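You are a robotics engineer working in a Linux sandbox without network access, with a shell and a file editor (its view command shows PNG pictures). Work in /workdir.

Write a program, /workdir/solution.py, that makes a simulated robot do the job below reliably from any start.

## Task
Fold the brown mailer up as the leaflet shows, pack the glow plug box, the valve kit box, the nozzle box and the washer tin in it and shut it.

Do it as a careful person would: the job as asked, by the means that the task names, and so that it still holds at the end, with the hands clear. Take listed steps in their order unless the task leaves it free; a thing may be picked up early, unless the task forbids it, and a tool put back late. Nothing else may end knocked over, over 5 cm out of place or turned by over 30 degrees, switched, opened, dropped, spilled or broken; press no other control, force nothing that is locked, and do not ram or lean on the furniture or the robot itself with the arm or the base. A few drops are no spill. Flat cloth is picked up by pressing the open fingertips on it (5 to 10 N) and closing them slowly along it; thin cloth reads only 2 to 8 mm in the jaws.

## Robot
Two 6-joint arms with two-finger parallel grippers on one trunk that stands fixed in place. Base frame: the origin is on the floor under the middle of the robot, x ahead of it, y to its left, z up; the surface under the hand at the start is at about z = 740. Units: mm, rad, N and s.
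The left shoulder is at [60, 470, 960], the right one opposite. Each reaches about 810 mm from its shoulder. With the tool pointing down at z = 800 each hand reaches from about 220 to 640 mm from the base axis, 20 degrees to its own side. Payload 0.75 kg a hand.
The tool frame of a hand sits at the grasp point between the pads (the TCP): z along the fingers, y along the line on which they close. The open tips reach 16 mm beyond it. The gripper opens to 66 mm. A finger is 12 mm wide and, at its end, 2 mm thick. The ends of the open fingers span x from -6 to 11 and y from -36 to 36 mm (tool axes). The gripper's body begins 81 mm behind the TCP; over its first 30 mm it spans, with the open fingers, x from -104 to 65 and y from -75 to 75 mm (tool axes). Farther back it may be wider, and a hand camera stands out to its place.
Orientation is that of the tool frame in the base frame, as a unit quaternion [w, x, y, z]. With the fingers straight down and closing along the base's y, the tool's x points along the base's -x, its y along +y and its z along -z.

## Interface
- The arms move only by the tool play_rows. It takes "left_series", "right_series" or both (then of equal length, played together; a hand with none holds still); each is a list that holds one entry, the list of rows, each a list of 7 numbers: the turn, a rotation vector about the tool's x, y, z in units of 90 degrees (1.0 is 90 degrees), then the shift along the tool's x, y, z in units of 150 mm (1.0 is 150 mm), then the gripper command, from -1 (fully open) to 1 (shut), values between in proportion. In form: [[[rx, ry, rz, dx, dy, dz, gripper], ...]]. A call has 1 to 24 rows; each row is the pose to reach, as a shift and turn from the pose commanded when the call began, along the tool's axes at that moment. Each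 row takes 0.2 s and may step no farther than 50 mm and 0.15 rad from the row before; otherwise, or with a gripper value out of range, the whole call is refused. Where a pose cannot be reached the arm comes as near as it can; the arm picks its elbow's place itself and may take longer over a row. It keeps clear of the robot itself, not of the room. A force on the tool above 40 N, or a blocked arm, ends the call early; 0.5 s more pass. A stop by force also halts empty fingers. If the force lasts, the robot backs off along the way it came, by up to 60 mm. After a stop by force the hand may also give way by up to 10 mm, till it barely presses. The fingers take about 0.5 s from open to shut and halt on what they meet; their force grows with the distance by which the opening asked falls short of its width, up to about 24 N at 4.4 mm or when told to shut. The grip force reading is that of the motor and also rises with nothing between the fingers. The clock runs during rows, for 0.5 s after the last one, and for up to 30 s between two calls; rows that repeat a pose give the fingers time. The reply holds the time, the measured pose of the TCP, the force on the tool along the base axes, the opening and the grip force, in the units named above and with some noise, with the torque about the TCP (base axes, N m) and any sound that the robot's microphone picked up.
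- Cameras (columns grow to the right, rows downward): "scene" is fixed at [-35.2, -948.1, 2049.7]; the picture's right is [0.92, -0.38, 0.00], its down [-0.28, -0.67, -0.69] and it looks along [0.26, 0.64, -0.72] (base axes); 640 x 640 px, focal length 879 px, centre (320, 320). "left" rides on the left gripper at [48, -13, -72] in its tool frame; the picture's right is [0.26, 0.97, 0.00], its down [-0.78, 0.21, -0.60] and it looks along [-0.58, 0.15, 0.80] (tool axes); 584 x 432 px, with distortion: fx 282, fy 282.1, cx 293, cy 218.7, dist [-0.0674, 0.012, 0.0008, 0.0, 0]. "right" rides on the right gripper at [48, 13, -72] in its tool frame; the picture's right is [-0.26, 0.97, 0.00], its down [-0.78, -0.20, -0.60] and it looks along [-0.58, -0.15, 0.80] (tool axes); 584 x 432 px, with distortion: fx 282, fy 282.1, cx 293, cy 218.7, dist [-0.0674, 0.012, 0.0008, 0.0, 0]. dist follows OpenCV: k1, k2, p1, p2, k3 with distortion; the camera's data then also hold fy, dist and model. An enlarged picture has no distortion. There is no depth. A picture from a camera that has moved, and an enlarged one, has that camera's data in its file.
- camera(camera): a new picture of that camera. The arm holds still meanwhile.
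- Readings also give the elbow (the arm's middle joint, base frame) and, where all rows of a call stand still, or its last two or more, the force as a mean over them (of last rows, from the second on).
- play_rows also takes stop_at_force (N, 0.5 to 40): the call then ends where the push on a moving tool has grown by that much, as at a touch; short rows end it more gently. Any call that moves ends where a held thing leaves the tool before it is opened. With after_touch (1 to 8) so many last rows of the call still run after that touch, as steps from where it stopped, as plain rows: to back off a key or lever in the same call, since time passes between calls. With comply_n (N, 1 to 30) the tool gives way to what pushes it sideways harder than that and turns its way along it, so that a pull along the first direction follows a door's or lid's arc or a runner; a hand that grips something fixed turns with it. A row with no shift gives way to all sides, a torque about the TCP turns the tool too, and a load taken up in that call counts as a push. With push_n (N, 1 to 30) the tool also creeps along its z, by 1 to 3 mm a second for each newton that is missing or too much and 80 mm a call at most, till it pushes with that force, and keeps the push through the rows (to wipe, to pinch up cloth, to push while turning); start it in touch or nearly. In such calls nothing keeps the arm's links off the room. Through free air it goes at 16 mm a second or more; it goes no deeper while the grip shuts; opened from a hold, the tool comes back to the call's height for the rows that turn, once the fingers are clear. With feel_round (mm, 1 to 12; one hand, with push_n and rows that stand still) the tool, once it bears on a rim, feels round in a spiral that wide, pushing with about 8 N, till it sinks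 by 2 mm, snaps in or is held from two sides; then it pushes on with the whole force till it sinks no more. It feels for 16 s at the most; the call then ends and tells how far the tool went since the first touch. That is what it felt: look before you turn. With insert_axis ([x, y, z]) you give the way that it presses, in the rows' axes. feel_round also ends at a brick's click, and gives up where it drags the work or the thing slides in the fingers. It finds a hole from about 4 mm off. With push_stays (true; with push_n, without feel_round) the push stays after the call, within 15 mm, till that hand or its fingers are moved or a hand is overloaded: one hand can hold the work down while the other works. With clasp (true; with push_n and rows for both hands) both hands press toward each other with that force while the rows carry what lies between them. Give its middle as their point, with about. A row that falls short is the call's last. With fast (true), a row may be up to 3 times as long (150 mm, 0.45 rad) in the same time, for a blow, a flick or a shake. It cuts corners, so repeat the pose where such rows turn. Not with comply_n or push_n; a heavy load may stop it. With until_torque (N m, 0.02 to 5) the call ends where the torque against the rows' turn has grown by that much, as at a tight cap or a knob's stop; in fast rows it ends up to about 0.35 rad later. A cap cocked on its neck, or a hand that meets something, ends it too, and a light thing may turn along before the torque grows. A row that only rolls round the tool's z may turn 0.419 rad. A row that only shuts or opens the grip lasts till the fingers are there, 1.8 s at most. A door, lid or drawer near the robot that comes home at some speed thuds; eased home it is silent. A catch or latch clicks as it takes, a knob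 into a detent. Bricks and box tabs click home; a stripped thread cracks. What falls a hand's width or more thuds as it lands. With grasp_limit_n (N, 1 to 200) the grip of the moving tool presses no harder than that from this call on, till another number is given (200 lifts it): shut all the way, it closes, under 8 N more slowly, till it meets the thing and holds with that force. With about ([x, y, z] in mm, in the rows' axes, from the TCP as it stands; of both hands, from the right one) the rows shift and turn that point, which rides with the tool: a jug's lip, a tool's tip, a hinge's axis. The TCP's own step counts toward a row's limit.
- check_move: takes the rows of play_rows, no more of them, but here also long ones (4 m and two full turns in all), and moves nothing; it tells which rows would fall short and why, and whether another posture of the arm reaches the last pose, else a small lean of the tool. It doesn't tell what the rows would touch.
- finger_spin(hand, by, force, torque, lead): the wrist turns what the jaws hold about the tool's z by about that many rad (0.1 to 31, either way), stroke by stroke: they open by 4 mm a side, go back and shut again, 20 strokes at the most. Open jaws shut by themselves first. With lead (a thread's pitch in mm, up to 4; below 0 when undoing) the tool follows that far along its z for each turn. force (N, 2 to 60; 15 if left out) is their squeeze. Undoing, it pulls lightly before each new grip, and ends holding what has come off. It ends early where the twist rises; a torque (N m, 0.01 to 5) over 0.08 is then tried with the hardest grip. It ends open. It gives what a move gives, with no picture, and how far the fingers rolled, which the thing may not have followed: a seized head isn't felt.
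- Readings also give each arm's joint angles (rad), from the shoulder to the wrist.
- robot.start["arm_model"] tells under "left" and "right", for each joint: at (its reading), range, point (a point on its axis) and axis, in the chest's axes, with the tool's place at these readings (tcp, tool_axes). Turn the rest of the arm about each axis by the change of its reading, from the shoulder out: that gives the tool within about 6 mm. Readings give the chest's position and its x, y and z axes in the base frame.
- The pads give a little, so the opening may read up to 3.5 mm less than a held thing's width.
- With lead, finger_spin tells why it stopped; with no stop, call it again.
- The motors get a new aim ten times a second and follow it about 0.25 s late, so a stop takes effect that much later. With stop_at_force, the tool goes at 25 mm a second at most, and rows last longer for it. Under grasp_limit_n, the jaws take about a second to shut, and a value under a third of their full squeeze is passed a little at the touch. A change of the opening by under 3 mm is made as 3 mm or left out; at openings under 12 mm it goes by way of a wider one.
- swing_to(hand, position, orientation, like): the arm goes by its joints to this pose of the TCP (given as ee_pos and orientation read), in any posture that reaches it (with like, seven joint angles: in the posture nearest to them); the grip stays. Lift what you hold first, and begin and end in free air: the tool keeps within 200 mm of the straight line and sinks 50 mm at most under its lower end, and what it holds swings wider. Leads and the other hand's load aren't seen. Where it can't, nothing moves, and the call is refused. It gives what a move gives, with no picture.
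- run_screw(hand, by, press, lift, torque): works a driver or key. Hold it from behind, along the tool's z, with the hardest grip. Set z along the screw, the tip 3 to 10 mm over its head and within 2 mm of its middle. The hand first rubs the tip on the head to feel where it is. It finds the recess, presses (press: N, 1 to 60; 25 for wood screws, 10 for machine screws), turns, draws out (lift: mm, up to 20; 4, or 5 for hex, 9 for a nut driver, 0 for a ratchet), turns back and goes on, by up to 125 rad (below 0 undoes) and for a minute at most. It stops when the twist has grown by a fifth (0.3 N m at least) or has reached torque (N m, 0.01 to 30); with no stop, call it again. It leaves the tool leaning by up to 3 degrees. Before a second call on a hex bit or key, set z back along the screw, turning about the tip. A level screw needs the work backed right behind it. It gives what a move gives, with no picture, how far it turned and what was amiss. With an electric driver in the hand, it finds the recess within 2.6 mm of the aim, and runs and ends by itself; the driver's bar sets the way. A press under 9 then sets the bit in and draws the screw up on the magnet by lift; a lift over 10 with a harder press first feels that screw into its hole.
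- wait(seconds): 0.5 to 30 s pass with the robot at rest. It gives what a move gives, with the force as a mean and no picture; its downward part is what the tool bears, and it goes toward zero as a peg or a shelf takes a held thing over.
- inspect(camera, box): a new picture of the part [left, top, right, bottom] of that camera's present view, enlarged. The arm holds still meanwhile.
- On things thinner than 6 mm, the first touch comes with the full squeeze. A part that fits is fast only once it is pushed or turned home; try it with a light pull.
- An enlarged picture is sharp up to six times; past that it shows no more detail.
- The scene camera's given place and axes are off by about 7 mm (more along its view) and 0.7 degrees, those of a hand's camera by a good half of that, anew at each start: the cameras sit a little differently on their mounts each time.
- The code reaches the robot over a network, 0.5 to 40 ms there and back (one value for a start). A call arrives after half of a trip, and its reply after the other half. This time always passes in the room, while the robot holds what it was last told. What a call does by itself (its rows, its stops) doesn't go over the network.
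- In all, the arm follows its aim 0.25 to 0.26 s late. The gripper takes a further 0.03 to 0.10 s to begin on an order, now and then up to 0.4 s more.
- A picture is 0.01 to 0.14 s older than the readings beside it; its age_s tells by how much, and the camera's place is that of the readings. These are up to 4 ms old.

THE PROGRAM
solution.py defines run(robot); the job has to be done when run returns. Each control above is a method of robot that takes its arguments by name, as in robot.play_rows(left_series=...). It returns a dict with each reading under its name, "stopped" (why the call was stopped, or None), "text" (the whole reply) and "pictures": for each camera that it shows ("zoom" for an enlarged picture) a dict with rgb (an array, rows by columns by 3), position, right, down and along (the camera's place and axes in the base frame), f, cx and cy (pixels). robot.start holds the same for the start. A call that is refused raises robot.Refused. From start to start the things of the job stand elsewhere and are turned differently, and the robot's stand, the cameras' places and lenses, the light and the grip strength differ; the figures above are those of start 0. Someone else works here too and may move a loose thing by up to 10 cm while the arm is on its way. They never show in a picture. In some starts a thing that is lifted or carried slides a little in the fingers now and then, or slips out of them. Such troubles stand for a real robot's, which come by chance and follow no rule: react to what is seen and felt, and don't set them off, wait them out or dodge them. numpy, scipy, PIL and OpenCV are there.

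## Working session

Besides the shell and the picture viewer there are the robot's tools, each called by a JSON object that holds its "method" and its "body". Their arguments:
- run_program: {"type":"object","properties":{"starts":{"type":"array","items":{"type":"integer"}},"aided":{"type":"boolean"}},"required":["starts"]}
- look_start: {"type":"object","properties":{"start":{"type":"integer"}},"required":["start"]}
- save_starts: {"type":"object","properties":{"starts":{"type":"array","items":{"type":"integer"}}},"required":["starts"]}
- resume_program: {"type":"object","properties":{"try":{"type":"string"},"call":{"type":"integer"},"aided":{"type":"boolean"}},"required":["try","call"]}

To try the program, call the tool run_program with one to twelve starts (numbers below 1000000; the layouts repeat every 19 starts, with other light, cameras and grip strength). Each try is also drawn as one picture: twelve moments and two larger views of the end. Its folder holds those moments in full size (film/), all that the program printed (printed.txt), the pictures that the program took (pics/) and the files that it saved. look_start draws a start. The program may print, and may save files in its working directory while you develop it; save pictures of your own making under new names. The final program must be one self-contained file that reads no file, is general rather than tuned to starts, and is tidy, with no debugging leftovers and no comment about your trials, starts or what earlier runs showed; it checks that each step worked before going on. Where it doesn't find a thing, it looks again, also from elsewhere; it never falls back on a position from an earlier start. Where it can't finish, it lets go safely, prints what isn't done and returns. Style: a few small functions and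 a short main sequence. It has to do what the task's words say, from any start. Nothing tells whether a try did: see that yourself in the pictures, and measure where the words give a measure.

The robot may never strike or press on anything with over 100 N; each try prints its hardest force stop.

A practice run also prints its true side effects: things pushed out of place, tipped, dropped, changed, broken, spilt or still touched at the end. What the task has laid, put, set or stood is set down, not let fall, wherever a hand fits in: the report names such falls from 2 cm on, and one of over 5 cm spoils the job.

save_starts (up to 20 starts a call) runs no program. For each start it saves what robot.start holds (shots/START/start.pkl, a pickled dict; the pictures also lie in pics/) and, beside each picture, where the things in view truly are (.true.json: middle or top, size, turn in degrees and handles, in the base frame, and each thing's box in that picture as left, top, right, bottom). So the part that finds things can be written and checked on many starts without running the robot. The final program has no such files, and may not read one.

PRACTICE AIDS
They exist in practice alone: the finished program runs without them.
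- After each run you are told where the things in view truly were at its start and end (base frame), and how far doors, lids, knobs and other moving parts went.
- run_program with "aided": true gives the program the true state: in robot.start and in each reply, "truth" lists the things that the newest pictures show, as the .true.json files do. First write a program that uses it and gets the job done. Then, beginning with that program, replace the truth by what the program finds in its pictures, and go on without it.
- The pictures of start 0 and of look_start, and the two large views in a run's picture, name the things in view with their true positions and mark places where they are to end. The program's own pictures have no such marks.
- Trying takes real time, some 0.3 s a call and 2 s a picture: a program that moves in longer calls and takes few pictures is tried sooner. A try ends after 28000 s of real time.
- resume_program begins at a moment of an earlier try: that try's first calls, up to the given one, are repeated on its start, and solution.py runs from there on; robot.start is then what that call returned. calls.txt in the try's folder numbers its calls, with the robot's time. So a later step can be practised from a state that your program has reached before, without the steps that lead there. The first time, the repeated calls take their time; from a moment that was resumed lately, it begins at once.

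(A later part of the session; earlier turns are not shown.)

```bash
cd /workdir/dev; cat place.py main.py m20.py; cat dbg.py; cat fk.sh lg.sh
```

```text
def footprint(mailer):
    """Points on the outline of the mailer's low parts, in its own axes."""
    P = Mailer(np.zeros(3), np.eye(3), mailer.angles).rim(1e5 * UP)[0][::2]
    return P[P[:, 2] < 45]


def passage(mailer, target, angle):
    """The course that turns the mailer by an angle about the middle of its footprint while it takes it to a place."""
    P, f = footprint(mailer), np.linspace(0, 1, 3 + int(abs(angle) / 20))
    middle = (P.min(0) + P.max(0)) / 2 @ mailer.R.T
    swung = np.array([middle - Rz(a) @ middle for a in f * angle])
    dx, dy, _ = (swung + np.outer(f, target.p - mailer.p - swung[-1])).T
    return {"dx": dx, "dy": dy, "turn": f * angle}


def shift(job, course):
    """Slides the mailer along a course, by its base or, once that stands, by its front wall."""
    front = job.mailer.angles["front"]
    if front < 60:
        bear(job, job.arm, (0, 0, 3), 66, 13, UPRIGHT, (), steps(course, 20))
        return let_go(job, job.arm)
    grips = [(abs(slant) / 40 + abs(v) / 80, 34, v, slant) for slant in (0, -15, 15) for v in (0, -30, 30)]
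    course = {name: (0, *values, values[-1]) for name, values in course.items()}
    twist(job, "front", grips, {**course, "front": [front] * len(course["turn"])})


def rehearse(job, mailer, action, *arguments):
    """How hard the hardest move of an action would be with the mailer in some place."""
    rehearsal = Rehearsal(job, mailer); QUIET.append(1)
    try:
        action(rehearsal, *arguments)
        return max(rehearsal.costs)
    except Failed as why:
        WHY[:] = [why, len(rehearsal.costs)]
        return np.inf
    finally: QUIET.pop(); SCAN[:] = np.round(rehearsal.costs[1:], 1)


def places(job, facings, ahead, held):
    """Free places for the mailer, likeliest first: near one of the facings, about that far ahead, and with the spot held (y) in the right hand's reach."""
    mailer, bench, found = job.mailer.levelled(), job.bench, []
    p = np.array(list(product(range(324, 517, 12), range(-24, 397, 6), [TABLE])))
    (x, y, _), outline = p.T, footprint(mailer)
    for bearing in mailer.bearing + np.arange(0, 360, 5):
        P = placed(outline, p, Rz(bearing))
        clear = np.minimum(bench.aside(P), bench.support(P) + 0.25 * np.linalg.norm(outline, axis=1)).min(1)
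        askew = np.min([abs((bearing - facing + 180) % 360 - 180) for facing in facings], 0)
        stretch = np.linalg.norm((p + held * Rz(bearing)[:, 1] - job.right.points[1])[:, :2], axis=1)
        elbow_room = bench.aside(p - 265 * np.sign(held) * Rz(bearing)[:, 1] + 45 * UP)
        cost = (askew / 12 + ((x - ahead) / 45) ** 2 + ((y - 180) / 110) ** 2 + (stretch - 640).clip(0) ** 2 / 900 * bool(held)
                + (30 - clear).clip(0) ** 2 / 250 + (20 - elbow_room).clip(0) / 15)
        found += [(c, *at, bearing) for c, at in zip(cost[clear > 0], p[clear > 0])]
    found = np.array(found).reshape(-1, 5)
    while len(found):
        best = found[found[:, 0].argmin()]
        yield Mailer(best[1:4], Rz(best[4]), mailer.angles)
        found = found[np.linalg.norm((found - best)[:, 1:] * (1, 1, 1, 4), axis=1) > 36]


def arrange(job, stage, wish):
    """Moves the mailer, if need be, to where a rehearsal shows that the hands can do a stage with ease. Tells whether it did."""
    def clear(course):
        return min(job.bench.aside(placed(outline, m.p, m.R)).min() for m in map(mailer.bent, steps(course, 8)))

    def hardship(m):
        return rehearse(job, m, *stage) + max(0, 372 - m.p[0]) / 20

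    mailer = job.mailer.levelled()
    outline, best = footprint(mailer), (hardship(mailer) - 0.5, None); log('here', mailer.p, round(mailer.bearing), best[0], np.array(SCAN), WHY)
    if best[0] < 1.9:
        return False
    stand_back(job)
    for k, target in zip(range(16), places(job, *wish)):
        if best[0] < 1.5 + k / 4:
            break
        angle = (target.bearing - mailer.bearing + 180) % 360 - 180
        for course in [passage(mailer, target, a) for a in (angle, angle - 360 * np.sign(angle)) if abs(a) < 250]:
            cost = max(min(0, clear({"turn": (0, 0)})) - clear(course), 0) / 4; log('way', target.p, round(target.bearing), round(course["turn"][-1]), round(cost, 1))
            if cost < 4 and (cost := max(cost, rehearse(job, mailer, shift, course))) < best[0]:
                best = min(best, (max(cost, hardship(target)), course), key=lambda b: b[0]); log('there', round(cost, 1), best[0], np.array(SCAN), WHY)
                if cost < 1.5:
                    break
    if np.isinf(best[0]):
        raise Failed("there is no place where the hands can do it")
    if best[1]:
        shift(job, best[1])
        survey(job, *["front"] * bool(25 < mailer.angles["front"] < 70))
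        job.mailer = job.mailer.levelled()
    return bool(best[1])


def stand_back(job):
    """Lets go of whatever the hands hold or press, and parks them."""
    job.held = None
    for arm in job.arms:
        with suppress(Failed):
            if arm.taken_from:
                put_back(job, arm)
            elif arm.load.any():
                let_go(job, arm)
            elif off_fingers(*arm.pose, arm.opening, job.mailer.rim(1e5 * UP)[0]) < 25:
                job.move(arm, (None, None, max(arm.opening, 24)), rest=2)
                withdraw(job, arm, 90)
        park(job, arm)


TRIES = 3
STAGES = (("find the mailer", (get_ready,), None),
          ("lift the front wall", (lift_front,), ((10,), 410, -185)),
          ("fold up the front wall", (raise_front,), ((10,), 410, -185)),
          ("lift the back wall", (lift_back,), ((12,), 400, -185)),
          ("fold up the back wall", (raise_back,), ((12,), 400, -185)),
          ("fold the left side", (fold_side, "L"), ((-18,), 425, -185)),
          ("fold the left wing", (wing, "L"), ((-8,), 400, -185)),
          ("fold the right side", (fold_side, "R"), ((172,), 390, 82)),
          ("fold the right wing", (wing, "R"), ((172,), 385, 82)),
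          ("find the things", (find_things,), None),
          ("pack the things", (pack,), ((15, 195), 380, 0)),
          ("shut the lid", (shut,), ((15, 200), 400, 0)))


def attempt(job, stage, wish):
    """Does a stage. After a mishap it looks at the mailer anew and goes on from what it sees."""
    for k in range(TRIES):
        try:
            if k and job.bench:
                stand_back(job)
                survey(job, *loose(job))
            if wish and arrange(job, stage, wish):
                arrange(job, stage, wish)
            return stage[0](job, *stage[1:])
        except (Failed, job.robot.Refused) as why:
            log('FAILED', why)
            if k == TRIES - 1:
                raise


def finish(job, first=0, last=99):
    for k, (task, stage, wish) in list(enumerate(STAGES))[first:last]:
        try:
            job.robot.limit = job.robot.clock + LIMITS[k]
            attempt(job, stage, wish); mark(job, 's%d' % k)
        except (Failed, job.robot.Refused) as why:
            print(f"Not done: {', '.join(task for task, *_ in STAGES[k:])}. The reason: {why}.")
            break
    if job.bench:
        stand_back(job)
def run(robot):
    job = begin(robot)
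    try: finish(job, globals().get('FIRST', 0))
    except RuntimeError as e:
        if 'overtime' not in str(e): raise
    cam(job, 'scene'); zoom(job, job.mailer.p, 500)


import json, base64, zlib, pickle
np.set_printoptions(precision=1, suppress=True, linewidth=200)
QUIET = []; WHY = []
def log(*a):
    if QUIET and 'loud' not in DEBUG: return
    with open('log.txt', 'a') as f: print(*a, file=f)
ABBR = lambda n: ''.join(w[0] for w in n.replace('brown mailer ', '').split()).upper()
JOBS = [None]
LIMITS = [200, 260, 300, 360, 400, 600, 330, 650, 330, 150, 900, 400]
class Spy:
    clock, limit = 0, 1e9
    def __init__(s, robot, n): s.robot, s.n, s.start, s.Refused, s.T, s.scene, s.line = robot, n, robot.start, robot.Refused, {}, None, ''
    def __getattr__(s, name):
        def call(**k):
            try: r = getattr(s.robot, name)(**k)
            except s.Refused as e:
                log('  REFUSED', name, e); raise
            s.n += 1; s.last = r; s.clock = r.get('clock') or s.clock
            if s.clock > s.limit: s.limit = 1e9; log('OVERTIME', s.clock); raise RuntimeError('overtime')
            if 'scene' in r.get('pictures', {}): s.scene = r['pictures']['scene']
            extra = [l for l in r['text'].split('\n') if l and not l.startswith(('left_', 'right_', 'chest', 'clock', 'left joints', 'right joints', 'stops so'))]
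            if (extra or r['stopped']) and name not in ('camera', 'inspect'): log('  TXT', s.n, r.get('clock'), extra, r['stopped'])
            if r.get('truth'):
                T = {t['name']: t for t in r['truth']}; s.T.update(T); b = T.get('brown mailer')
                line = ' '.join('%s=%.0f' % (ABBR(n), t['now']) for n, t in sorted(T.items()) if 'now' in t and abs(t['now']) > .5) + ' ' + str(b and (*b['centre'], b['yaw']+90, b['tilt']))
                new = {ABBR(n): t['now'] for n, t in s.T.items() if 'now' in t}; old = s.line or {}
                if b: new.update(x=b['centre'][0], y=b['centre'][1], z=b['centre'][2], yaw=b['yaw']+90, tilt=b['tilt'])
                for k in ('nozzle box', 'valve kit box', 'glow plug box', 'washer tin'):
                    if k in T: new.update({k[:2]+'x': T[k]['centre'][0], k[:2]+'y': T[k]['centre'][1], k[:2]+'z': T[k]['centre'][2], k[:2]+'t': T[k]['tilt']})
                ch = {k: v for k, v in new.items() if abs(v - old.get(k, 0)) > (2.5 if v > 20 else 1.5)}
                if ch: log('   #%d' % s.n, ' '.join('%s=%.0f' % kv for kv in ch.items()))
                s.line = {**old, **ch}
            return r
        return call
def cam(job, c=None): job.robot.camera(camera=c or job.arm.name)
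def zoom(job, P, size):
    s = job.robot
    if s.scene is None: s.camera(camera='scene')
    c = s.scene; d = np.asarray(P, float)-c['position']; z = d@c['along']
    u, v = c['cx']+c['f']*(d@c['right'])/z, c['cy']+c['f']*(d@c['down'])/z; w = size/2*c['f']/z
    u = np.clip(u, w, 640-w); v = np.clip(v, w, 640-w)
    s.inspect(camera='scene', box=[int(u-w), int(v-w), int(u+w), int(v+w)])
def show(job, tag='', arm=None):
    if not job.real: return
    arm = arm or job.arm; m = job.mailer; p, R = arm.pose; pa, Ra = arm.chain(arm.aim)[:2]; r = arm.reply; h = R[:, 1]*arm.opening/2
    log(tag, r['clock'], 'tips', m.R.T@(p+h-m.at(0, 0)), m.R.T@(p-h-m.at(0, 0)), 'err', m.R.T@(p-pa), 'F', m.R.T@np.array(r.get(arm.name+'_mean force', r[arm.name+'_wrist_force'])), 'T', m.R.T@np.array(r[arm.name+'_torque'])*10, 'op', arm.opening, r[arm.name+'_finger_force'])
def overlay(view, m, tag):
    im = np.ascontiguousarray(view.picture['rgb'][..., ::-1]); im = (255*(im/255.)**.8).astype('u1')
    idx, ok = view.matched
    for (u, v), o in zip(view.project(m.rim(view.p)[0][idx]), ok): cv2.circle(im, (int(u*16), int(v*16)), 14, (255, 255, 0) if o else (0, 0, 255), -1, cv2.LINE_AA, 4)
    cv2.imwrite('ov_%s.jpg' % tag, im)
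def plain(o):
    if isinstance(o, Bench): return {'B': base64.b64encode(zlib.compress(pickle.dumps({k: np.round(v).astype('i2') if np.ndim(v) == 2 else v for k, v in vars(o).items()}))).decode()}
    if isinstance(o, Thing): return {'TH': plain(dict(name=o.name, p=o.p, bearing=o.bearing))}
    if isinstance(o, np.ndarray): return {'@': o.tolist()}
    if isinstance(o, tuple): return {'()': [plain(x) for x in o]}
    if isinstance(o, list): return [plain(x) for x in o]
    if isinstance(o, dict): return {k: plain(v) for k, v in o.items()}
    return o.item() if isinstance(o, np.generic) else o
def unplain(o):
    if isinstance(o, list): return [unplain(x) for x in o]
    if not isinstance(o, dict): return o
    if 'TH' in o:
        d = unplain(o['TH']); t = Thing(*[r for r in THINGS if r[0] == d['name']][0]); t.p, t.bearing = d['p'], d['bearing']; return t
    if 'B' in o:
        b = Bench.__new__(Bench); vars(b).update(pickle.loads(zlib.decompress(base64.b64decode(o['B'])))); return b
    return np.array(o['@']) if '@' in o else tuple(unplain(x) for x in o['()']) if '()' in o else {k: unplain(v) for k, v in o.items()}
ARMKEYS = 'offset q0 limits points axes R0 p0 zero lean load cmd aim gap mount lens wrist links taken_from'.split()
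def mark(job, name, quiet=False):
    st = dict(n=job.robot.n, clock=job.robot.clock, arms=[{k: getattr(a, k) for k in ARMKEYS} for a in job.arms], place=(job.mailer.p, job.mailer.R), angles=job.mailer.angles, arm=job.arm.name,
              more={k: v for k, v in vars(job).items() if k not in ('robot', 'left', 'right', 'arms', 'arm', 'mailer', 'heard', 'costs')})
    json.dump(plain(st), open('mark_%s.json' % name, 'w')); log('@%s' % name) if quiet else log('== mark', name, job.robot.n, job.robot.clock)
def begin(robot):
    st = unplain(globals().get('STATE'))
    if 'STATES' in globals(): st = min(unplain(STATES), key=lambda s: abs(s['clock'] - (robot.start.get('clock') or s['clock'])) + sum(np.abs(a['aim'] - a['zero'] - np.delete(robot.start[h + '_joint angles'], 2)).sum() for h, a in zip(('left', 'right'), s['arms']))); log('state', st['id']); globals()['ID'] = st['id']
    spy = Spy(robot, st['n'] if st else 0); spy.last = robot.start; spy.clock = robot.start.get('clock') or (st or {}).get('clock', 0)
    if not st:
        JOBS[0] = Job(spy); return JOBS[0]
    job = JOBS[0] = Job.__new__(Job); job.robot, job.heard, job.arms, job.locked, job.costs, job.things, job.vacated, job.held = spy, '', [], [], [], [Thing(*r) for r in THINGS], [], None
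    for name, d in zip(('left', 'right'), st['arms']):
        a = Arm.__new__(Arm); a.name, a.side = name, 1 if name == 'left' else -1; a.offset = np.zeros(3); a.taken_from = None; vars(a).update(d)
        if 'links' not in d:
            t, _, _, (_, s, e, _, w, _) = a.chain(np.zeros(6)); u = e-s; a.wrist, a.links = t-w, (np.linalg.norm(u), np.linalg.norm(w-e), np.arctan2(u[0], u[2]))
        a.read(robot.start); job.arms.append(a)
    spy.start = {**robot.start, 'pictures': {h: robot.start.get('pictures', {}).get(h) or spy.camera(camera=h)['pictures'][h] for h in ('left', 'right')}} if 'ake' not in str(type(robot)) else robot.start
    job.left, job.right = job.arms; job.arm = getattr(job, st['arm']); job.mailer = Mailer(*st['place'], st['angles']); vars(job).update(st['more'])
    return job
TRUE = {'front': 'front wall', 'back': 'back wall', 'lid': 'lid', 'flap': 'tuck flap'}
for s_, w_ in (('L', 'left'), ('R', 'right')):
    TRUE.update({k+s_: w_+' '+v for k, v in {'front ear': 'front ear', 'back ear': 'back ear', 'wing': 'lid wing', 'outer': 'outer wall', 'top': 'wall top', 'inner': 'inner wall'}.items()})
def truth(job):
    for k, v in TRUE.items():
        t = job.robot.T.get('brown mailer '+v)
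        if t: job.mailer.angles[k] = t['now']
DEBUG = []
def dbg(job, tag):
    if tag in DEBUG: show(job, tag)
    if tag+'!' in DEBUG: show(job, tag); cam(job)
PARTS = [1, 1]
QMIN = [0.7]
def T(job, *names): return {n: job.robot.T.get('brown mailer ' + TRUE[n], {}).get('now') for n in names}
FAKE = lambda job: 'ake' in str(type(job.robot.robot))
CLEAR = []
def why(job, arm, w, m, touched):
    c = crowding(job, arm, *w[:3], m, touched); names = ['room', 'floor', 'rival']
    names += [min(NAMES, key=lambda n: off_body(*w[:2], cloud(m, [n]))), min(set(NAMES) - set(touched), key=lambda n: off_fingers(*w[:3], cloud(m, [n]))) + '/f']
    return '%s=%.1f' % (names[np.argmin(CLEAR)], c) if c > .3 else ''
def explain(job, arm, build, options, touched):
    if QUIET and 'loud' not in DEBUG: return
    for o, bend in product(options, (1, -1)):
        ways, ms = build(*o); out = []
        for w, m in zip(ways, ms):
            q, room = arm.solve(*w[:2], np.full(6, bend)); s = strain(q, room); jump = len(out) and np.abs(q - q_).max() > 1.3; q_ = q; out.append('JUMP' * int(jump) + ('%s' % q[2:] if s > .9 or 'q' in DEBUG else '') + why(job, arm, w, m, touched) * (bend > 0))
        log('  why', o, bend, '|'.join(out))
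def draw_bench(job, path='bench.png'):
    b = job.bench; im = np.dstack([np.where(b.clear < 0, b.height * 2, 0), np.where(b.clear > 0, 80 + b.clear / 2, 0), 150 * (b.board > 0) + 100 * (b.support(np.indices(b.clear.shape).transpose(1, 2, 0) * 4 + b.corner) < 0)]).clip(0, 255).astype('u1')
    for i, j in ((job.mailer.rim(UP * 1e5)[0][:, :2] - b.corner) / 4).round().astype(int): im[i, j] = 255
    cv2.imwrite(path, im[::-1, ::-1])
def leaning(job, R):
    z = -job.mailer.R.T @ R[:, 2]; lean, toward = np.degrees(np.arccos(np.clip(z[2], -1, 1))), np.degrees(np.arctan2(z[1], z[0]))
    x = turn(Rz(toward) @ vec(0, -np.radians(lean), 0)) @ job.mailer.R.T @ R[:, 0]
    return int(round(lean)), int(round(toward)), int(round(np.degrees(np.arctan2(x[1], x[0]))))
SCAN = []
LAST = []
STROKES = [(6, -24, 22), (12, -32, 27)]
def tab(job, tag):
    if not job.real: return
    s = 'R' if job.locked else 'L'; o, t, i, f, b = [x or 0 for x in T(job, *[n + s for n in ('outer', 'top', 'inner', 'front ear', 'back ear')]).values()]
    a = np.radians(np.cumsum([o, t, i])); L = vec(58, 7, 59)
    show(job, '%s %.1f %.1f %.1f tab %.1f %.1f ears %.0f %.0f' % (tag, o, t, i, 93 + L @ np.cos(a), 1.5 + L @ np.sin(a), f, b))
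#!/bin/bash
cd /workdir/dev; python3 fake.py ${1:-0}; sed -E 's/ +/ /g; s/\[ /[/g' /tmp/fk/log.txt | grep -Ev "^(\{|look|go|cal)" | cut -c1-${2:-260}
#!/bin/bash
# lg.sh run_start width [from-pattern]
d=$(ls -d /workdir/runs/${1:-*} | tail -1); sed -E 's/ +/ /g; s/\[ /[/g; s/\.0([ ,)])/\1/g; s/\. / /g; s/([0-9]\.[0-9]{2})[0-9]+/\1/g; s/\[Failed\(.*//' $d/log.txt | sed -n "/${3:-.}/,\$p" | cut -c1-${2:-150}
```

```bash
cd /workdir/dev; cat see.py
```

```text
def panels():
    """The blank's panels: parent, a point on the crease, the way from the crease to the far edge, and the outline."""
    def both(half):
        return half + [(x, -y) for x, y in half[::-1]]

    found = {"base": (None, (0, 0), (1, 0), both([(-54, 93), (54, 93)])),
             "front": ("base", (-54, 0), (-1, 0), both([(-112, 11), (-112, 91), (-54, 91)])),
             "back": ("base", (54, 0), (1, 0), both([(54, 91), (112, 91)])),
             "lid": ("back", (112, 0), (1, 0), both([(112, 83), (217, 83)])),
             "flap": ("lid", (217, 0), (1, 0), both([(217, 78), (250, 78), (263, 73), (268.5, 60)]))}
    ear = [(57, 90), (57, 141.5), (94, 141.5), (108, 116), (109.5, 90)]
    for s, side in ((1, "L"), (-1, "R")):
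        for name, parent, x, y, outline in (
                ("front ear", "front", -83, 90, [(-x, y) for x, y in ear]), ("back ear", "back", 83, 90, ear),
                ("wing", "lid", 175, 82, [(113, 82), (121, 101), (132, 113), (145, 124), (158, 132), (193, 132), (209.5, 82)]),
                ("outer", "base", 0, 93, [(-55.5, 93), (-55.5, 151), (55.5, 151), (55.5, 93)]),
                ("top", "outer" + side, 0, 151, [(-55.5, 151), (-52, 158), (52, 158), (55.5, 151)]),
                ("inner", "top" + side, 0, 158, [(-51.5, 158), (-49, 216.5), (49, 216.5), (51.5, 158)])):
            found[name + side] = (parent, (x, s * y), (0, s), [(x, s * y) for x, y in outline])
    return {name: (parent, vec(*at, 1.5), vec(*way, 0), cv2.convexHull(np.array(outline, "f4"))[:, 0].astype(float))
            for name, (parent, at, way, outline) in found.items()}


def rims(step=4):
    """Points along every panel's outline, with the outward direction and the panel's number."""
    rows = []
    for k, (_, _, _, outline) in enumerate(PANELS.values()):
        for a, b in zip(outline, np.roll(outline, -1, 0)):
            length = np.linalg.norm(b - a)
            t, n = (b - a) / length, max(1, int((length - 3) / step))
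            rows += [(*(a + t * (1.5 + f * (length - 3))), 1.5, t[1], -t[0], 0, k) for f in (np.arange(n) + 0.5) / n]
    rows = np.array(rows)
    x, y = np.abs(rows[:, :2]).T
    rows = rows[~((rows[:, 0] < -111) & (y < 13) | (y > 216) & (x > 15) & (x < 41))]
    return rows[:, :3], rows[:, 3:6], rows[:, 6].astype(int)


PANELS = panels()
NAMES = list(PANELS)
RIM, RIM_OUT, RIM_PANEL = rims()


def width(name):
    """How far a panel reaches from its crease."""
    _, at, way, outline = PANELS[name]
    return ((outline - at[:2]) @ way[:2]).max()


class Mailer:
    """The place and axes of the mailer's base and the angle of each crease."""

    def __init__(self, p, R, angles=None):
        self.p, self.R, self.angles = p, R, dict(angles or dict.fromkeys(NAMES, 0.0))

    @property
    def bearing(self):
        return np.degrees(np.arctan2(self.R[1, 0], self.R[0, 0]))

    def at(self, x, y, z=0.0):
        return self.p + self.R @ vec(x, y, z)

    def levelled(self):
        return Mailer(vec(*self.p[:2], TABLE), Rz(self.bearing), self.angles)

    def bent(self, changes):
        """The mailer with other angles at some creases, and shifted or turned by the changes dx, dy and turn."""
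        angles = {**self.angles, **changes}
        return Mailer(self.p + vec(angles.pop("dx", 0), angles.pop("dy", 0), 0), Rz(angles.pop("turn", 0)) @ self.R, angles)

    def frames(self):
        """For each panel the turn and shift that take it from the flat blank into the room."""
        found = {"base": (self.R, self.at(0, 0))}
        folds = turn([cross(way, UP) * np.radians(self.angles[name]) for name, (_, _, way, _) in PANELS.items()])
        for E, (name, (parent, crease, _, _)) in zip(folds[1:], list(PANELS.items())[1:]):
            R, t = found[parent]
            found[name] = (R @ E, t + R @ (crease - E @ crease))
        return np.array([f[0] for f in found.values()]), np.array([f[1] for f in found.values()])

    def frame(self, name):
        """A panel's point on its crease and its axes: away from the crease, along it, and out of the inner face."""
        parent, at, way, _ = PANELS[name]
        R, t = (a[NAMES.index(name)] for a in self.frames())
        return R @ at + t, R @ np.c_[way, cross(UP, way), UP]

    def rim(self, eye):
        """The outline points on the faces turned to the eye, their outward directions and the faces' normals."""
        R, t = (a[RIM_PANEL] for a in self.frames())
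        P, normal = np.einsum("nij,nj->ni", R, RIM) + t, R[:, :, 2]
        normal = normal * np.sign(((eye - P) * normal).sum(1))[:, None]
        return P + 1.5 * normal, np.einsum("nij,nj->ni", R, RIM_OUT), normal

    def meets(self, eye, P):
        """How far along the lines of sight through P the first panel lies (1 is at P)."""
        first = np.full(len(P), np.inf)
        for R, t, (_, _, _, outline) in zip(*self.frames(), PANELS.values()):
            e, d = (eye - t) @ R, (P - eye) @ R
            f = (1.5 + 1.5 * np.sign(e[2]) - e[2]) / (d[:, 2] + 1e-9)
            hit, side = (e + f[:, None] * d)[:, None, :2] - outline, np.roll(outline, -1, 0) - outline
            inside = (side[:, 0] * hit[..., 1] - side[:, 1] * hit[..., 0] > 0).all(1) & (f > 0)
            first = np.where(inside, np.minimum(first, f), first)
        return first


class View:
    """A picture and the place it was taken from."""

    def __init__(self, picture, pose=None):
        self.picture = picture
        axes = Rotation.from_matrix(np.c_[picture["right"], picture["down"], picture["along"]]).as_matrix()
        self.p, self.R = pose or (vec(*picture["position"]), axes)
        self.rgb = cv2.GaussianBlur(picture["rgb"].astype("f4"), (0, 0), 0.7) + 8
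        self.red = np.clip(np.log(self.rgb[..., 0] / self.rgb[..., 1]), -0.2, 0.25)
        glare = np.clip((self.rgb[..., 0] - 245) / 12, 0, 1) * np.clip((255 - self.rgb[..., 2]) / 25, 0, 1)
        self.red = np.where(glare > 0, np.maximum(self.red, 0.2 * glare), self.red).astype("f4")
        self.free = np.ones(self.red.shape, "f4")

    def project(self, P, pose=None):
        p, R = pose or (self.p, self.R)
        c, C = self.picture, (P - p) @ R
        x, y = C[..., 0] / np.maximum(C[..., 2], 1), C[..., 1] / np.maximum(C[..., 2], 1)
        k1, k2, p1, p2, k3 = c.get("dist", np.zeros(5))
        r = np.minimum(x * x + y * y, 3)
        f = 1 + r * (k1 + r * (k2 + r * k3))
        x, y = x * f + 2 * p1 * x * y + p2 * (r + 2 * x * x), y * f + p1 * (r + 2 * y * y) + 2 * p2 * x * y
        return np.stack([c["cx"] + c["f"] * x - 0.5, c["cy"] + c.get("fy", c["f"]) * y - 0.5], -1)

    def hide_fingers(self, p, R, opening):
        for s in (1, -1):
            corners = p + (FINGER * vec(1, s, 1) + vec(0, s * opening / 2, 0)) @ R.T
            hull = cv2.convexHull(self.project(corners).clip(-3000, 3000).astype("i4"))
            cv2.fillConvexPoly(self.free, hull, 0)
        self.free = cv2.erode(self.free, np.ones((17, 17)))

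    def chart(self, middle, half, cell, z=TABLE):
        """The pixels that show a square of the level plane z; rows run along x and columns along y."""
        g = np.arange(-half, half, cell)
        return self.project(np.stack(np.broadcast_arrays(middle[0] + g[:, None], middle[1] + g, z), -1))


def sample(image, uv):
    uv = np.asarray(uv, "f4").reshape(len(uv), -1, 2)
    return cv2.remap(image, uv[..., 0], uv[..., 1], cv2.INTER_LINEAR)


def largest(mask):
    labels = ndimage.label(mask)[0]
    return labels == 1 + np.bincount(labels.ravel(), minlength=2)[1:].argmax()


def visible(view, mailer, among=slice(None)):
    """Which outline points can be seen, and which of them stand against something else than card."""
    P, out, normal = (a[among] for a in mailer.rim(view.p))
    ray = (P - view.p) / np.linalg.norm(P - view.p, axis=1)[:, None]
    slant = -(ray * normal).sum(1)
    seen = (sample(view.free, view.project(P))[:, 0] > 0.99) & (mailer.meets(view.p, P) > 0.985) & (slant > 0.15)
    behind = mailer.meets(view.p, P + out * (4 / np.maximum(slant, 0.4))[:, None])
    return seen & (behind > 1.04), np.isinf(behind)


def edges(view, mailer, reach):
    """Searches across the outline for the picture's edge: its pixels, their normals and how clear it is."""
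    seen, clear = visible(view, mailer)
    index = np.flatnonzero(seen & (clear | (reach <= 4)))
    P, out, normal = (a[index] for a in mailer.rim(view.p))
    if len(index) < 5:
        return index, P[:, :2], P[:, :2], np.zeros(len(index))
    uv = view.project(P)
    t = view.project(P + cross(out, normal)) - uv
    n = t[:, ::-1] * (1, -1) / np.linalg.norm(t, axis=1)[:, None]
    n *= np.sign((n * (view.project(P + out) - uv)).sum(1))[:, None]
    s = np.arange(-reach - 3.5, reach + 3.6, 0.5)
    line = uv[:, None] + s[:, None] * n[:, None]
    rgb, red, free, s = sample(view.rgb, line), sample(view.red, line), sample(view.free, line), s[7:-7]
    a, b = rgb[:, 5:-9], rgb[:, 9:-5]
    step = np.linalg.norm(a - b, axis=2) / (np.linalg.norm(rgb[:, 2:-12] + rgb[:, 12:-2], axis=2) + 100) * 2
    gate = np.where(clear[index, None], np.clip((red[:, :-14] - red[:, 14:]) / 0.2, 0, 1), 0.6)
    score = step * gate * free[:, :-14] * free[:, 14:] * (1 - 0.3 * (s / reach) ** 2)
    i, k = np.arange(len(index)), score.argmax(1).clip(1, len(s) - 2)
    bend = np.minimum(step[i, k - 1] - 2 * step[i, k] + step[i, k + 1], -1e-6)
    shift = s[k] + np.clip(0.25 * (step[i, k - 1] - step[i, k + 1]) / bend, -0.3, 0.3)
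    return index, uv + shift[:, None] * n, n, np.clip(score[i, k] / 0.06 - 0.6, 0, 1)


def settle(misses, x, weight, noise):
    """A robust Gauss-Newton step on parameters of unit spread; gives them, the misses that remain and the spread that does."""
    e = misses(x)
    J = np.stack([(misses(x + d) - e) / 1e-3 for d in np.eye(len(x)) * 1e-3], 1)
    for _ in range(4):
        w = weight / (1 + (e / noise) ** 2) ** 2 / (2 * noise) ** 2
        doubt = np.linalg.inv(J.T @ (J * w[:, None]) + np.eye(len(x)))
        d = -doubt @ (J.T @ (w * e) + x)
        x, e = x + d, e + J @ d
    return x, e, np.sqrt(np.diag(doubt))


def fit(view, first, doubts, reaches, spread):
    """Moves the mailer and the creases named in doubts (degrees) till the outline lies on the picture's edges."""
    spread = np.r_[spread, list(doubts.values())]
    x = np.zeros(len(spread))

    def model(x):
        x = x * spread
        angles = {**first.angles, **{name: first.angles[name] + d for name, d in zip(doubts, x[6:])}}
        return Mailer(first.p + x[:3], turn(x[3:6]) @ first.R, angles)

    for reach in reaches:
        index, uv, n, weight = edges(view, model(x), reach)
        x, e, doubt = settle(lambda x: ((view.project(model(x).rim(view.p)[0][index]) - uv) * n).sum(1), x, weight, max(reach / 4, 0.6))
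    view.matched = (index, (weight > 0.3) & (np.abs(e) < 1.5))
    mailer = model(x)
    mailer.doubts = dict(zip(doubts, (doubt * spread)[6:]))
    return mailer, view.matched[1].sum() / max(len(index), 30)


def fit_lens(arm, pictures):
    """Finds how the camera truly sits on the hand from the outline of the open fingers."""
    view = View({**pictures[0], "rgb": np.max([p["rgb"] for p in pictures], 0)})
    lines = (((-5, 0, 0), (10, 0, 0), 0.15, 0.85), ((5, 2.4, 0), (0.21, 0.4, -1), 2, 30), ((-5, 0, 0), (-0.35, 0.09, -1), 2, 30))
    P, along = np.array([[(vec(*p) + vec(0, arm.opening / 2, 0) + k * vec(*d)) * (1, s, 1), vec(*d) * (1, s, 1)]
                         for s in (1, -1) for p, d, a, b in lines for k in np.linspace(a, b, 9)]).transpose(1, 0, 2)
    lens, found = lambda x: (arm.mount[0] + arm.mount[1] @ x[:3] * 4, turn(x[3:] * 0.005) @ arm.mount[1]), []
    for x in vec(*product((0, -1.5, 1.5), (0, -1.5, 1.5), (0, -2, 2), [0], [0], [0])):
        for reach in (25, 15, 8, 4, 3, 2):
            uv = view.project(P, lens(x))
            n = (view.project(P + along / 10, lens(x)) - uv)[:, ::-1] * (1, -1)
            n *= (np.sign((n * (uv - uv.reshape(2, -1, 2).mean(1).repeat(27, 0))).sum(1)) / np.linalg.norm(n, axis=1))[:, None]
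            s = np.arange(-reach - 1, reach + 1.1, 0.25)
            light = sample(view.rgb, uv[:, None] + s[:, None] * n[:, None]).max(2)
            rise = light[:, 8:] - light[:, :-8]
            uv = uv + s[4:-4][rise.argmax(1), None] * n
            x, e, _ = settle(lambda x: ((view.project(P, lens(x)) - uv) * n).sum(1), x, rise.max(1) > 15, max(reach / 4, 0.4))
        found.append(((1 / (1 + e * e)).mean(), lens(x)))
    share, arm.lens = max(found + [(0.6, arm.lens)], key=lambda f: f[0]); LAST[:] = [share]


def search(view, mailer, middle, half, turns):
    """Where the mailer's flat parts match the red-to-green steps of the table's plane best."""
    uv = view.chart(middle, half + 300, 4, TABLE + 3)
    chart, known = sample(view.red, uv), sample(view.free, uv)
    chart = cv2.GaussianBlur((np.where(np.abs(chart) > 0.249, 0.1, chart) * known).astype("f4"), (0, 0), 1.2)
    level, sky, best = Mailer(np.zeros(3), np.eye(3), mailer.angles), vec(0, 0, 1e5), (-np.inf,)
    P, out, _ = level.rim(sky)
    lone = np.isinf(level.meets(sky, P + 7 * out)) & (P[:, 2] < 6)
    for angle in turns:
        pattern = np.zeros((151, 151), "f4")
        for sign in (1, -1):
            np.add.at(pattern, tuple(np.round(((P - sign * 7 * out)[lone] @ Rz(angle).T)[:, :2] / 4 + 75).astype(int).T), sign)
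        match = cv2.matchTemplate(chart, pattern, cv2.TM_CCORR)
        i, j = np.unravel_index(match.argmax(), match.shape)
        best = max(best, (match[i, j], middle[0] - half + 4 * i, middle[1] - half + 4 * j, angle))
    return Mailer(vec(*best[1:3], TABLE), Rz(best[3]), mailer.angles)


def overlap(views, first, doubts):
    """Changes what is named in doubts till the mailer covers the most card, and the least else, in the pictures."""
    def model(x):
        return first.bent({name: np.clip(first.angles[name] + d, 0, 125) if name in NAMES else d for name, d in zip(doubts, x * spread)})

    def worth(x):
        corners, total = [np.insert(panel[3], 2, 1.5, 1) @ R.T + t for panel, R, t in zip(PANELS.values(), *model(x).frames())], 0
        for view, card in zip(views, cards):
            mask = np.zeros(card.shape, "u1")
            for part in np.split(view.project(np.vstack(corners)), np.cumsum([len(c) for c in corners[:-1]])):
                cv2.fillConvexPoly(mask, ((part - 1) * 16 / 3).clip(-1e5, 1e5).astype("i4"), 1, shift=4)
            total += (card * mask).sum()
        return total - 25 * x @ x

    cards = [cv2.resize(((view.red - 0.08) / 0.05).clip(-1, 1) * view.free, None, fx=1 / 3, fy=1 / 3, interpolation=cv2.INTER_AREA) for view in views]
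    spread, chance = vec(*doubts.values()), np.random.default_rng(0)
    x, scatter = np.zeros(len(doubts)), np.eye(len(doubts))
    for _ in range(16):
        best = np.array(sorted(chance.multivariate_normal(x, scatter, 70), key=worth)[-10:])
        x, scatter = best.mean(0), 0.45 * scatter + 0.055 * (best - x).T @ (best - x)
    return model(x)
```

```bash
cd /workdir/dev; cp -r /workdir/dev /workdir/bak14; grep -B4 "FAILED" ../runs/095_start44*/log.txt | cut -c1-140 | head -30; ./lg.sh 095_start40* 150 "mark s10" | grep -v "^go\|^@" | head -70
```

```text
go [ 0.4 -0. ] 23.2 20
   #561 nox=386 noy=228 noz=996 not=18
   #562 nox=365 noy=255 noz=833 not=10
look 0.21 13 [ 0.4  1.2 -0.1] -0.3
FAILED the mailer is not where it was
--
go [ 0.2 -0. ] 17.4 18
   #606 vax=404 vay=177 vaz=948 vat=23
   #607 vax=388 vay=188 vaz=835 vat=10
look 0.24 17 [-1.   1.1  0.7] -0.1
FAILED the mailer is not where it was
== mark s10 649 1631.2
here [375.3 212.2 740 ] -165 0.56 [1.1 0.2] 
choose 1.06 [30, 0, -30, 1]
look 0.74 89 [0.1 -2.6 -0.5] -0.4
 #654 TF=0
gripped 1.7
 #655 BW=91 L=16 TF=23 x=358 y=215 z=745 tilt=4 nox=347 noy=263 noz=757 not=4 vax=380 vay=173 vaz=755 vat=4 glx=322 gly=206 glz=760 glt=4 wax=354 way=
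 #656 TF=56
 #658 L=7 TF=29 z=741 tilt=0 noz=753 not=0 vaz=752 vat=0 glz=753 glt=0 waz=752 wat=0
look 0.69 154 [1.9 -0.4 0.3] 0.4
look 0.8 174 [19.2 -0.6 0.6] 0.1
gauge flap 40 0.9 28.7
choose 0.11 [0, 0, -1]
look 0.89 119 [2.6 5.2 -1.4] 0.2
 #664 L=9
 #665 L=59 x=366 nox=356 vax=388 glx=329 wax=363
 #666 L=87 TF=21 x=407 y=225 yaw=193 nox=398 noy=274 vax=426 vay=182 glx=368 gly=218 wax=402 way=228
 #668 L=53
look 0.07 38 [-1 2.6 1.1] -0.3
look 0.38 178 [-47.8 3.6 1.6] -2.6
gauge lid 54 0.9 52.6
look 0.08 28 [0 -3.2 0.3] 0.1
look 0.34 145 [-51.2 -1.1 0.7] -2.2
gauge lid 54 1.1 52.6
look 0.06 31 [0 -3.7 1.7] -0.1
look 0.67 146 [-50.5 -2.1 3.5] -2.8
gauge lid 49 1.2 52.6
FAILED the flap did not go in behind the front wall
look 0.56 272 [0.7 4.3 -1.6] -0.9
look 0.67 279 [0.5 4.6 -0.5] -0.4
gauge lid 53 0.8 52.6
gauge flap 24 1.3 21.8
gauge wingL 103 5.9 90.7
gauge wingR 93 0.6 92.7
look 0.68 203 [1.5 -0.5 -0.7] 0.3
look 0.68 203 [1.5 -0.5 -0.7] 0.4
gauge wingL 103 6 90.7
look 0.54 218 [-3.7 -4.5 -2.8] -0.1
look 0.57 238 [-4.8 -5.9 -1.3] -0.2
gauge wingL 100 6 90.7
look 0.71 299 [3.7 3.3 -0.2] 0.5
look 0.69 303 [3.7 3.2 -0.2] 0.4
gauge wingL 98 1.6 90.7
here [402.3 218.4 740 ] -167 inf [] 
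way [396 180 740.] 13 -180 0.0
way [396 180 740.] 13 180 0.0
way [396 180 740.] -162 5 0.0
way [396 150 740.] -157 10 0.0
way [396 210 740.] -157 10 0.0
way [396 150 740.] 18 -175 0.0
way [396 150 740.] 18 185 0.0
way [396 210 740.] 18 -175 0.0
way [396 210 740.] 18 185 0.0
way [396 120 740.] 13 -180 0.0
way [396 120 740.] 13 180 0.0
way [396 240 740.] 13 -180 0.0
way [396 240 740.] 13 180 0.0
way [396 120 740.] -162 5 0.0
way [396 240 740.] -162 5 0.0
way [396 180 740.] -152 15 0.0
way [396 180 740.] 23 -170 0.0
way [396 180 740.] 23 190 0.0
way [396 150 740.] 8 175 0.0
way [396 150 740.] 8 -185 0.0
way [396 210 740.] 8 175 0.0
way [396 210 740.] 8 -185 0.0
way [396 150 740.] -167 0 0.0
way [396 150 740.] -167 0 0.0
way [396 210 740.] -167 0 0.0
way [396 210 740.] -167 0 0.0
```

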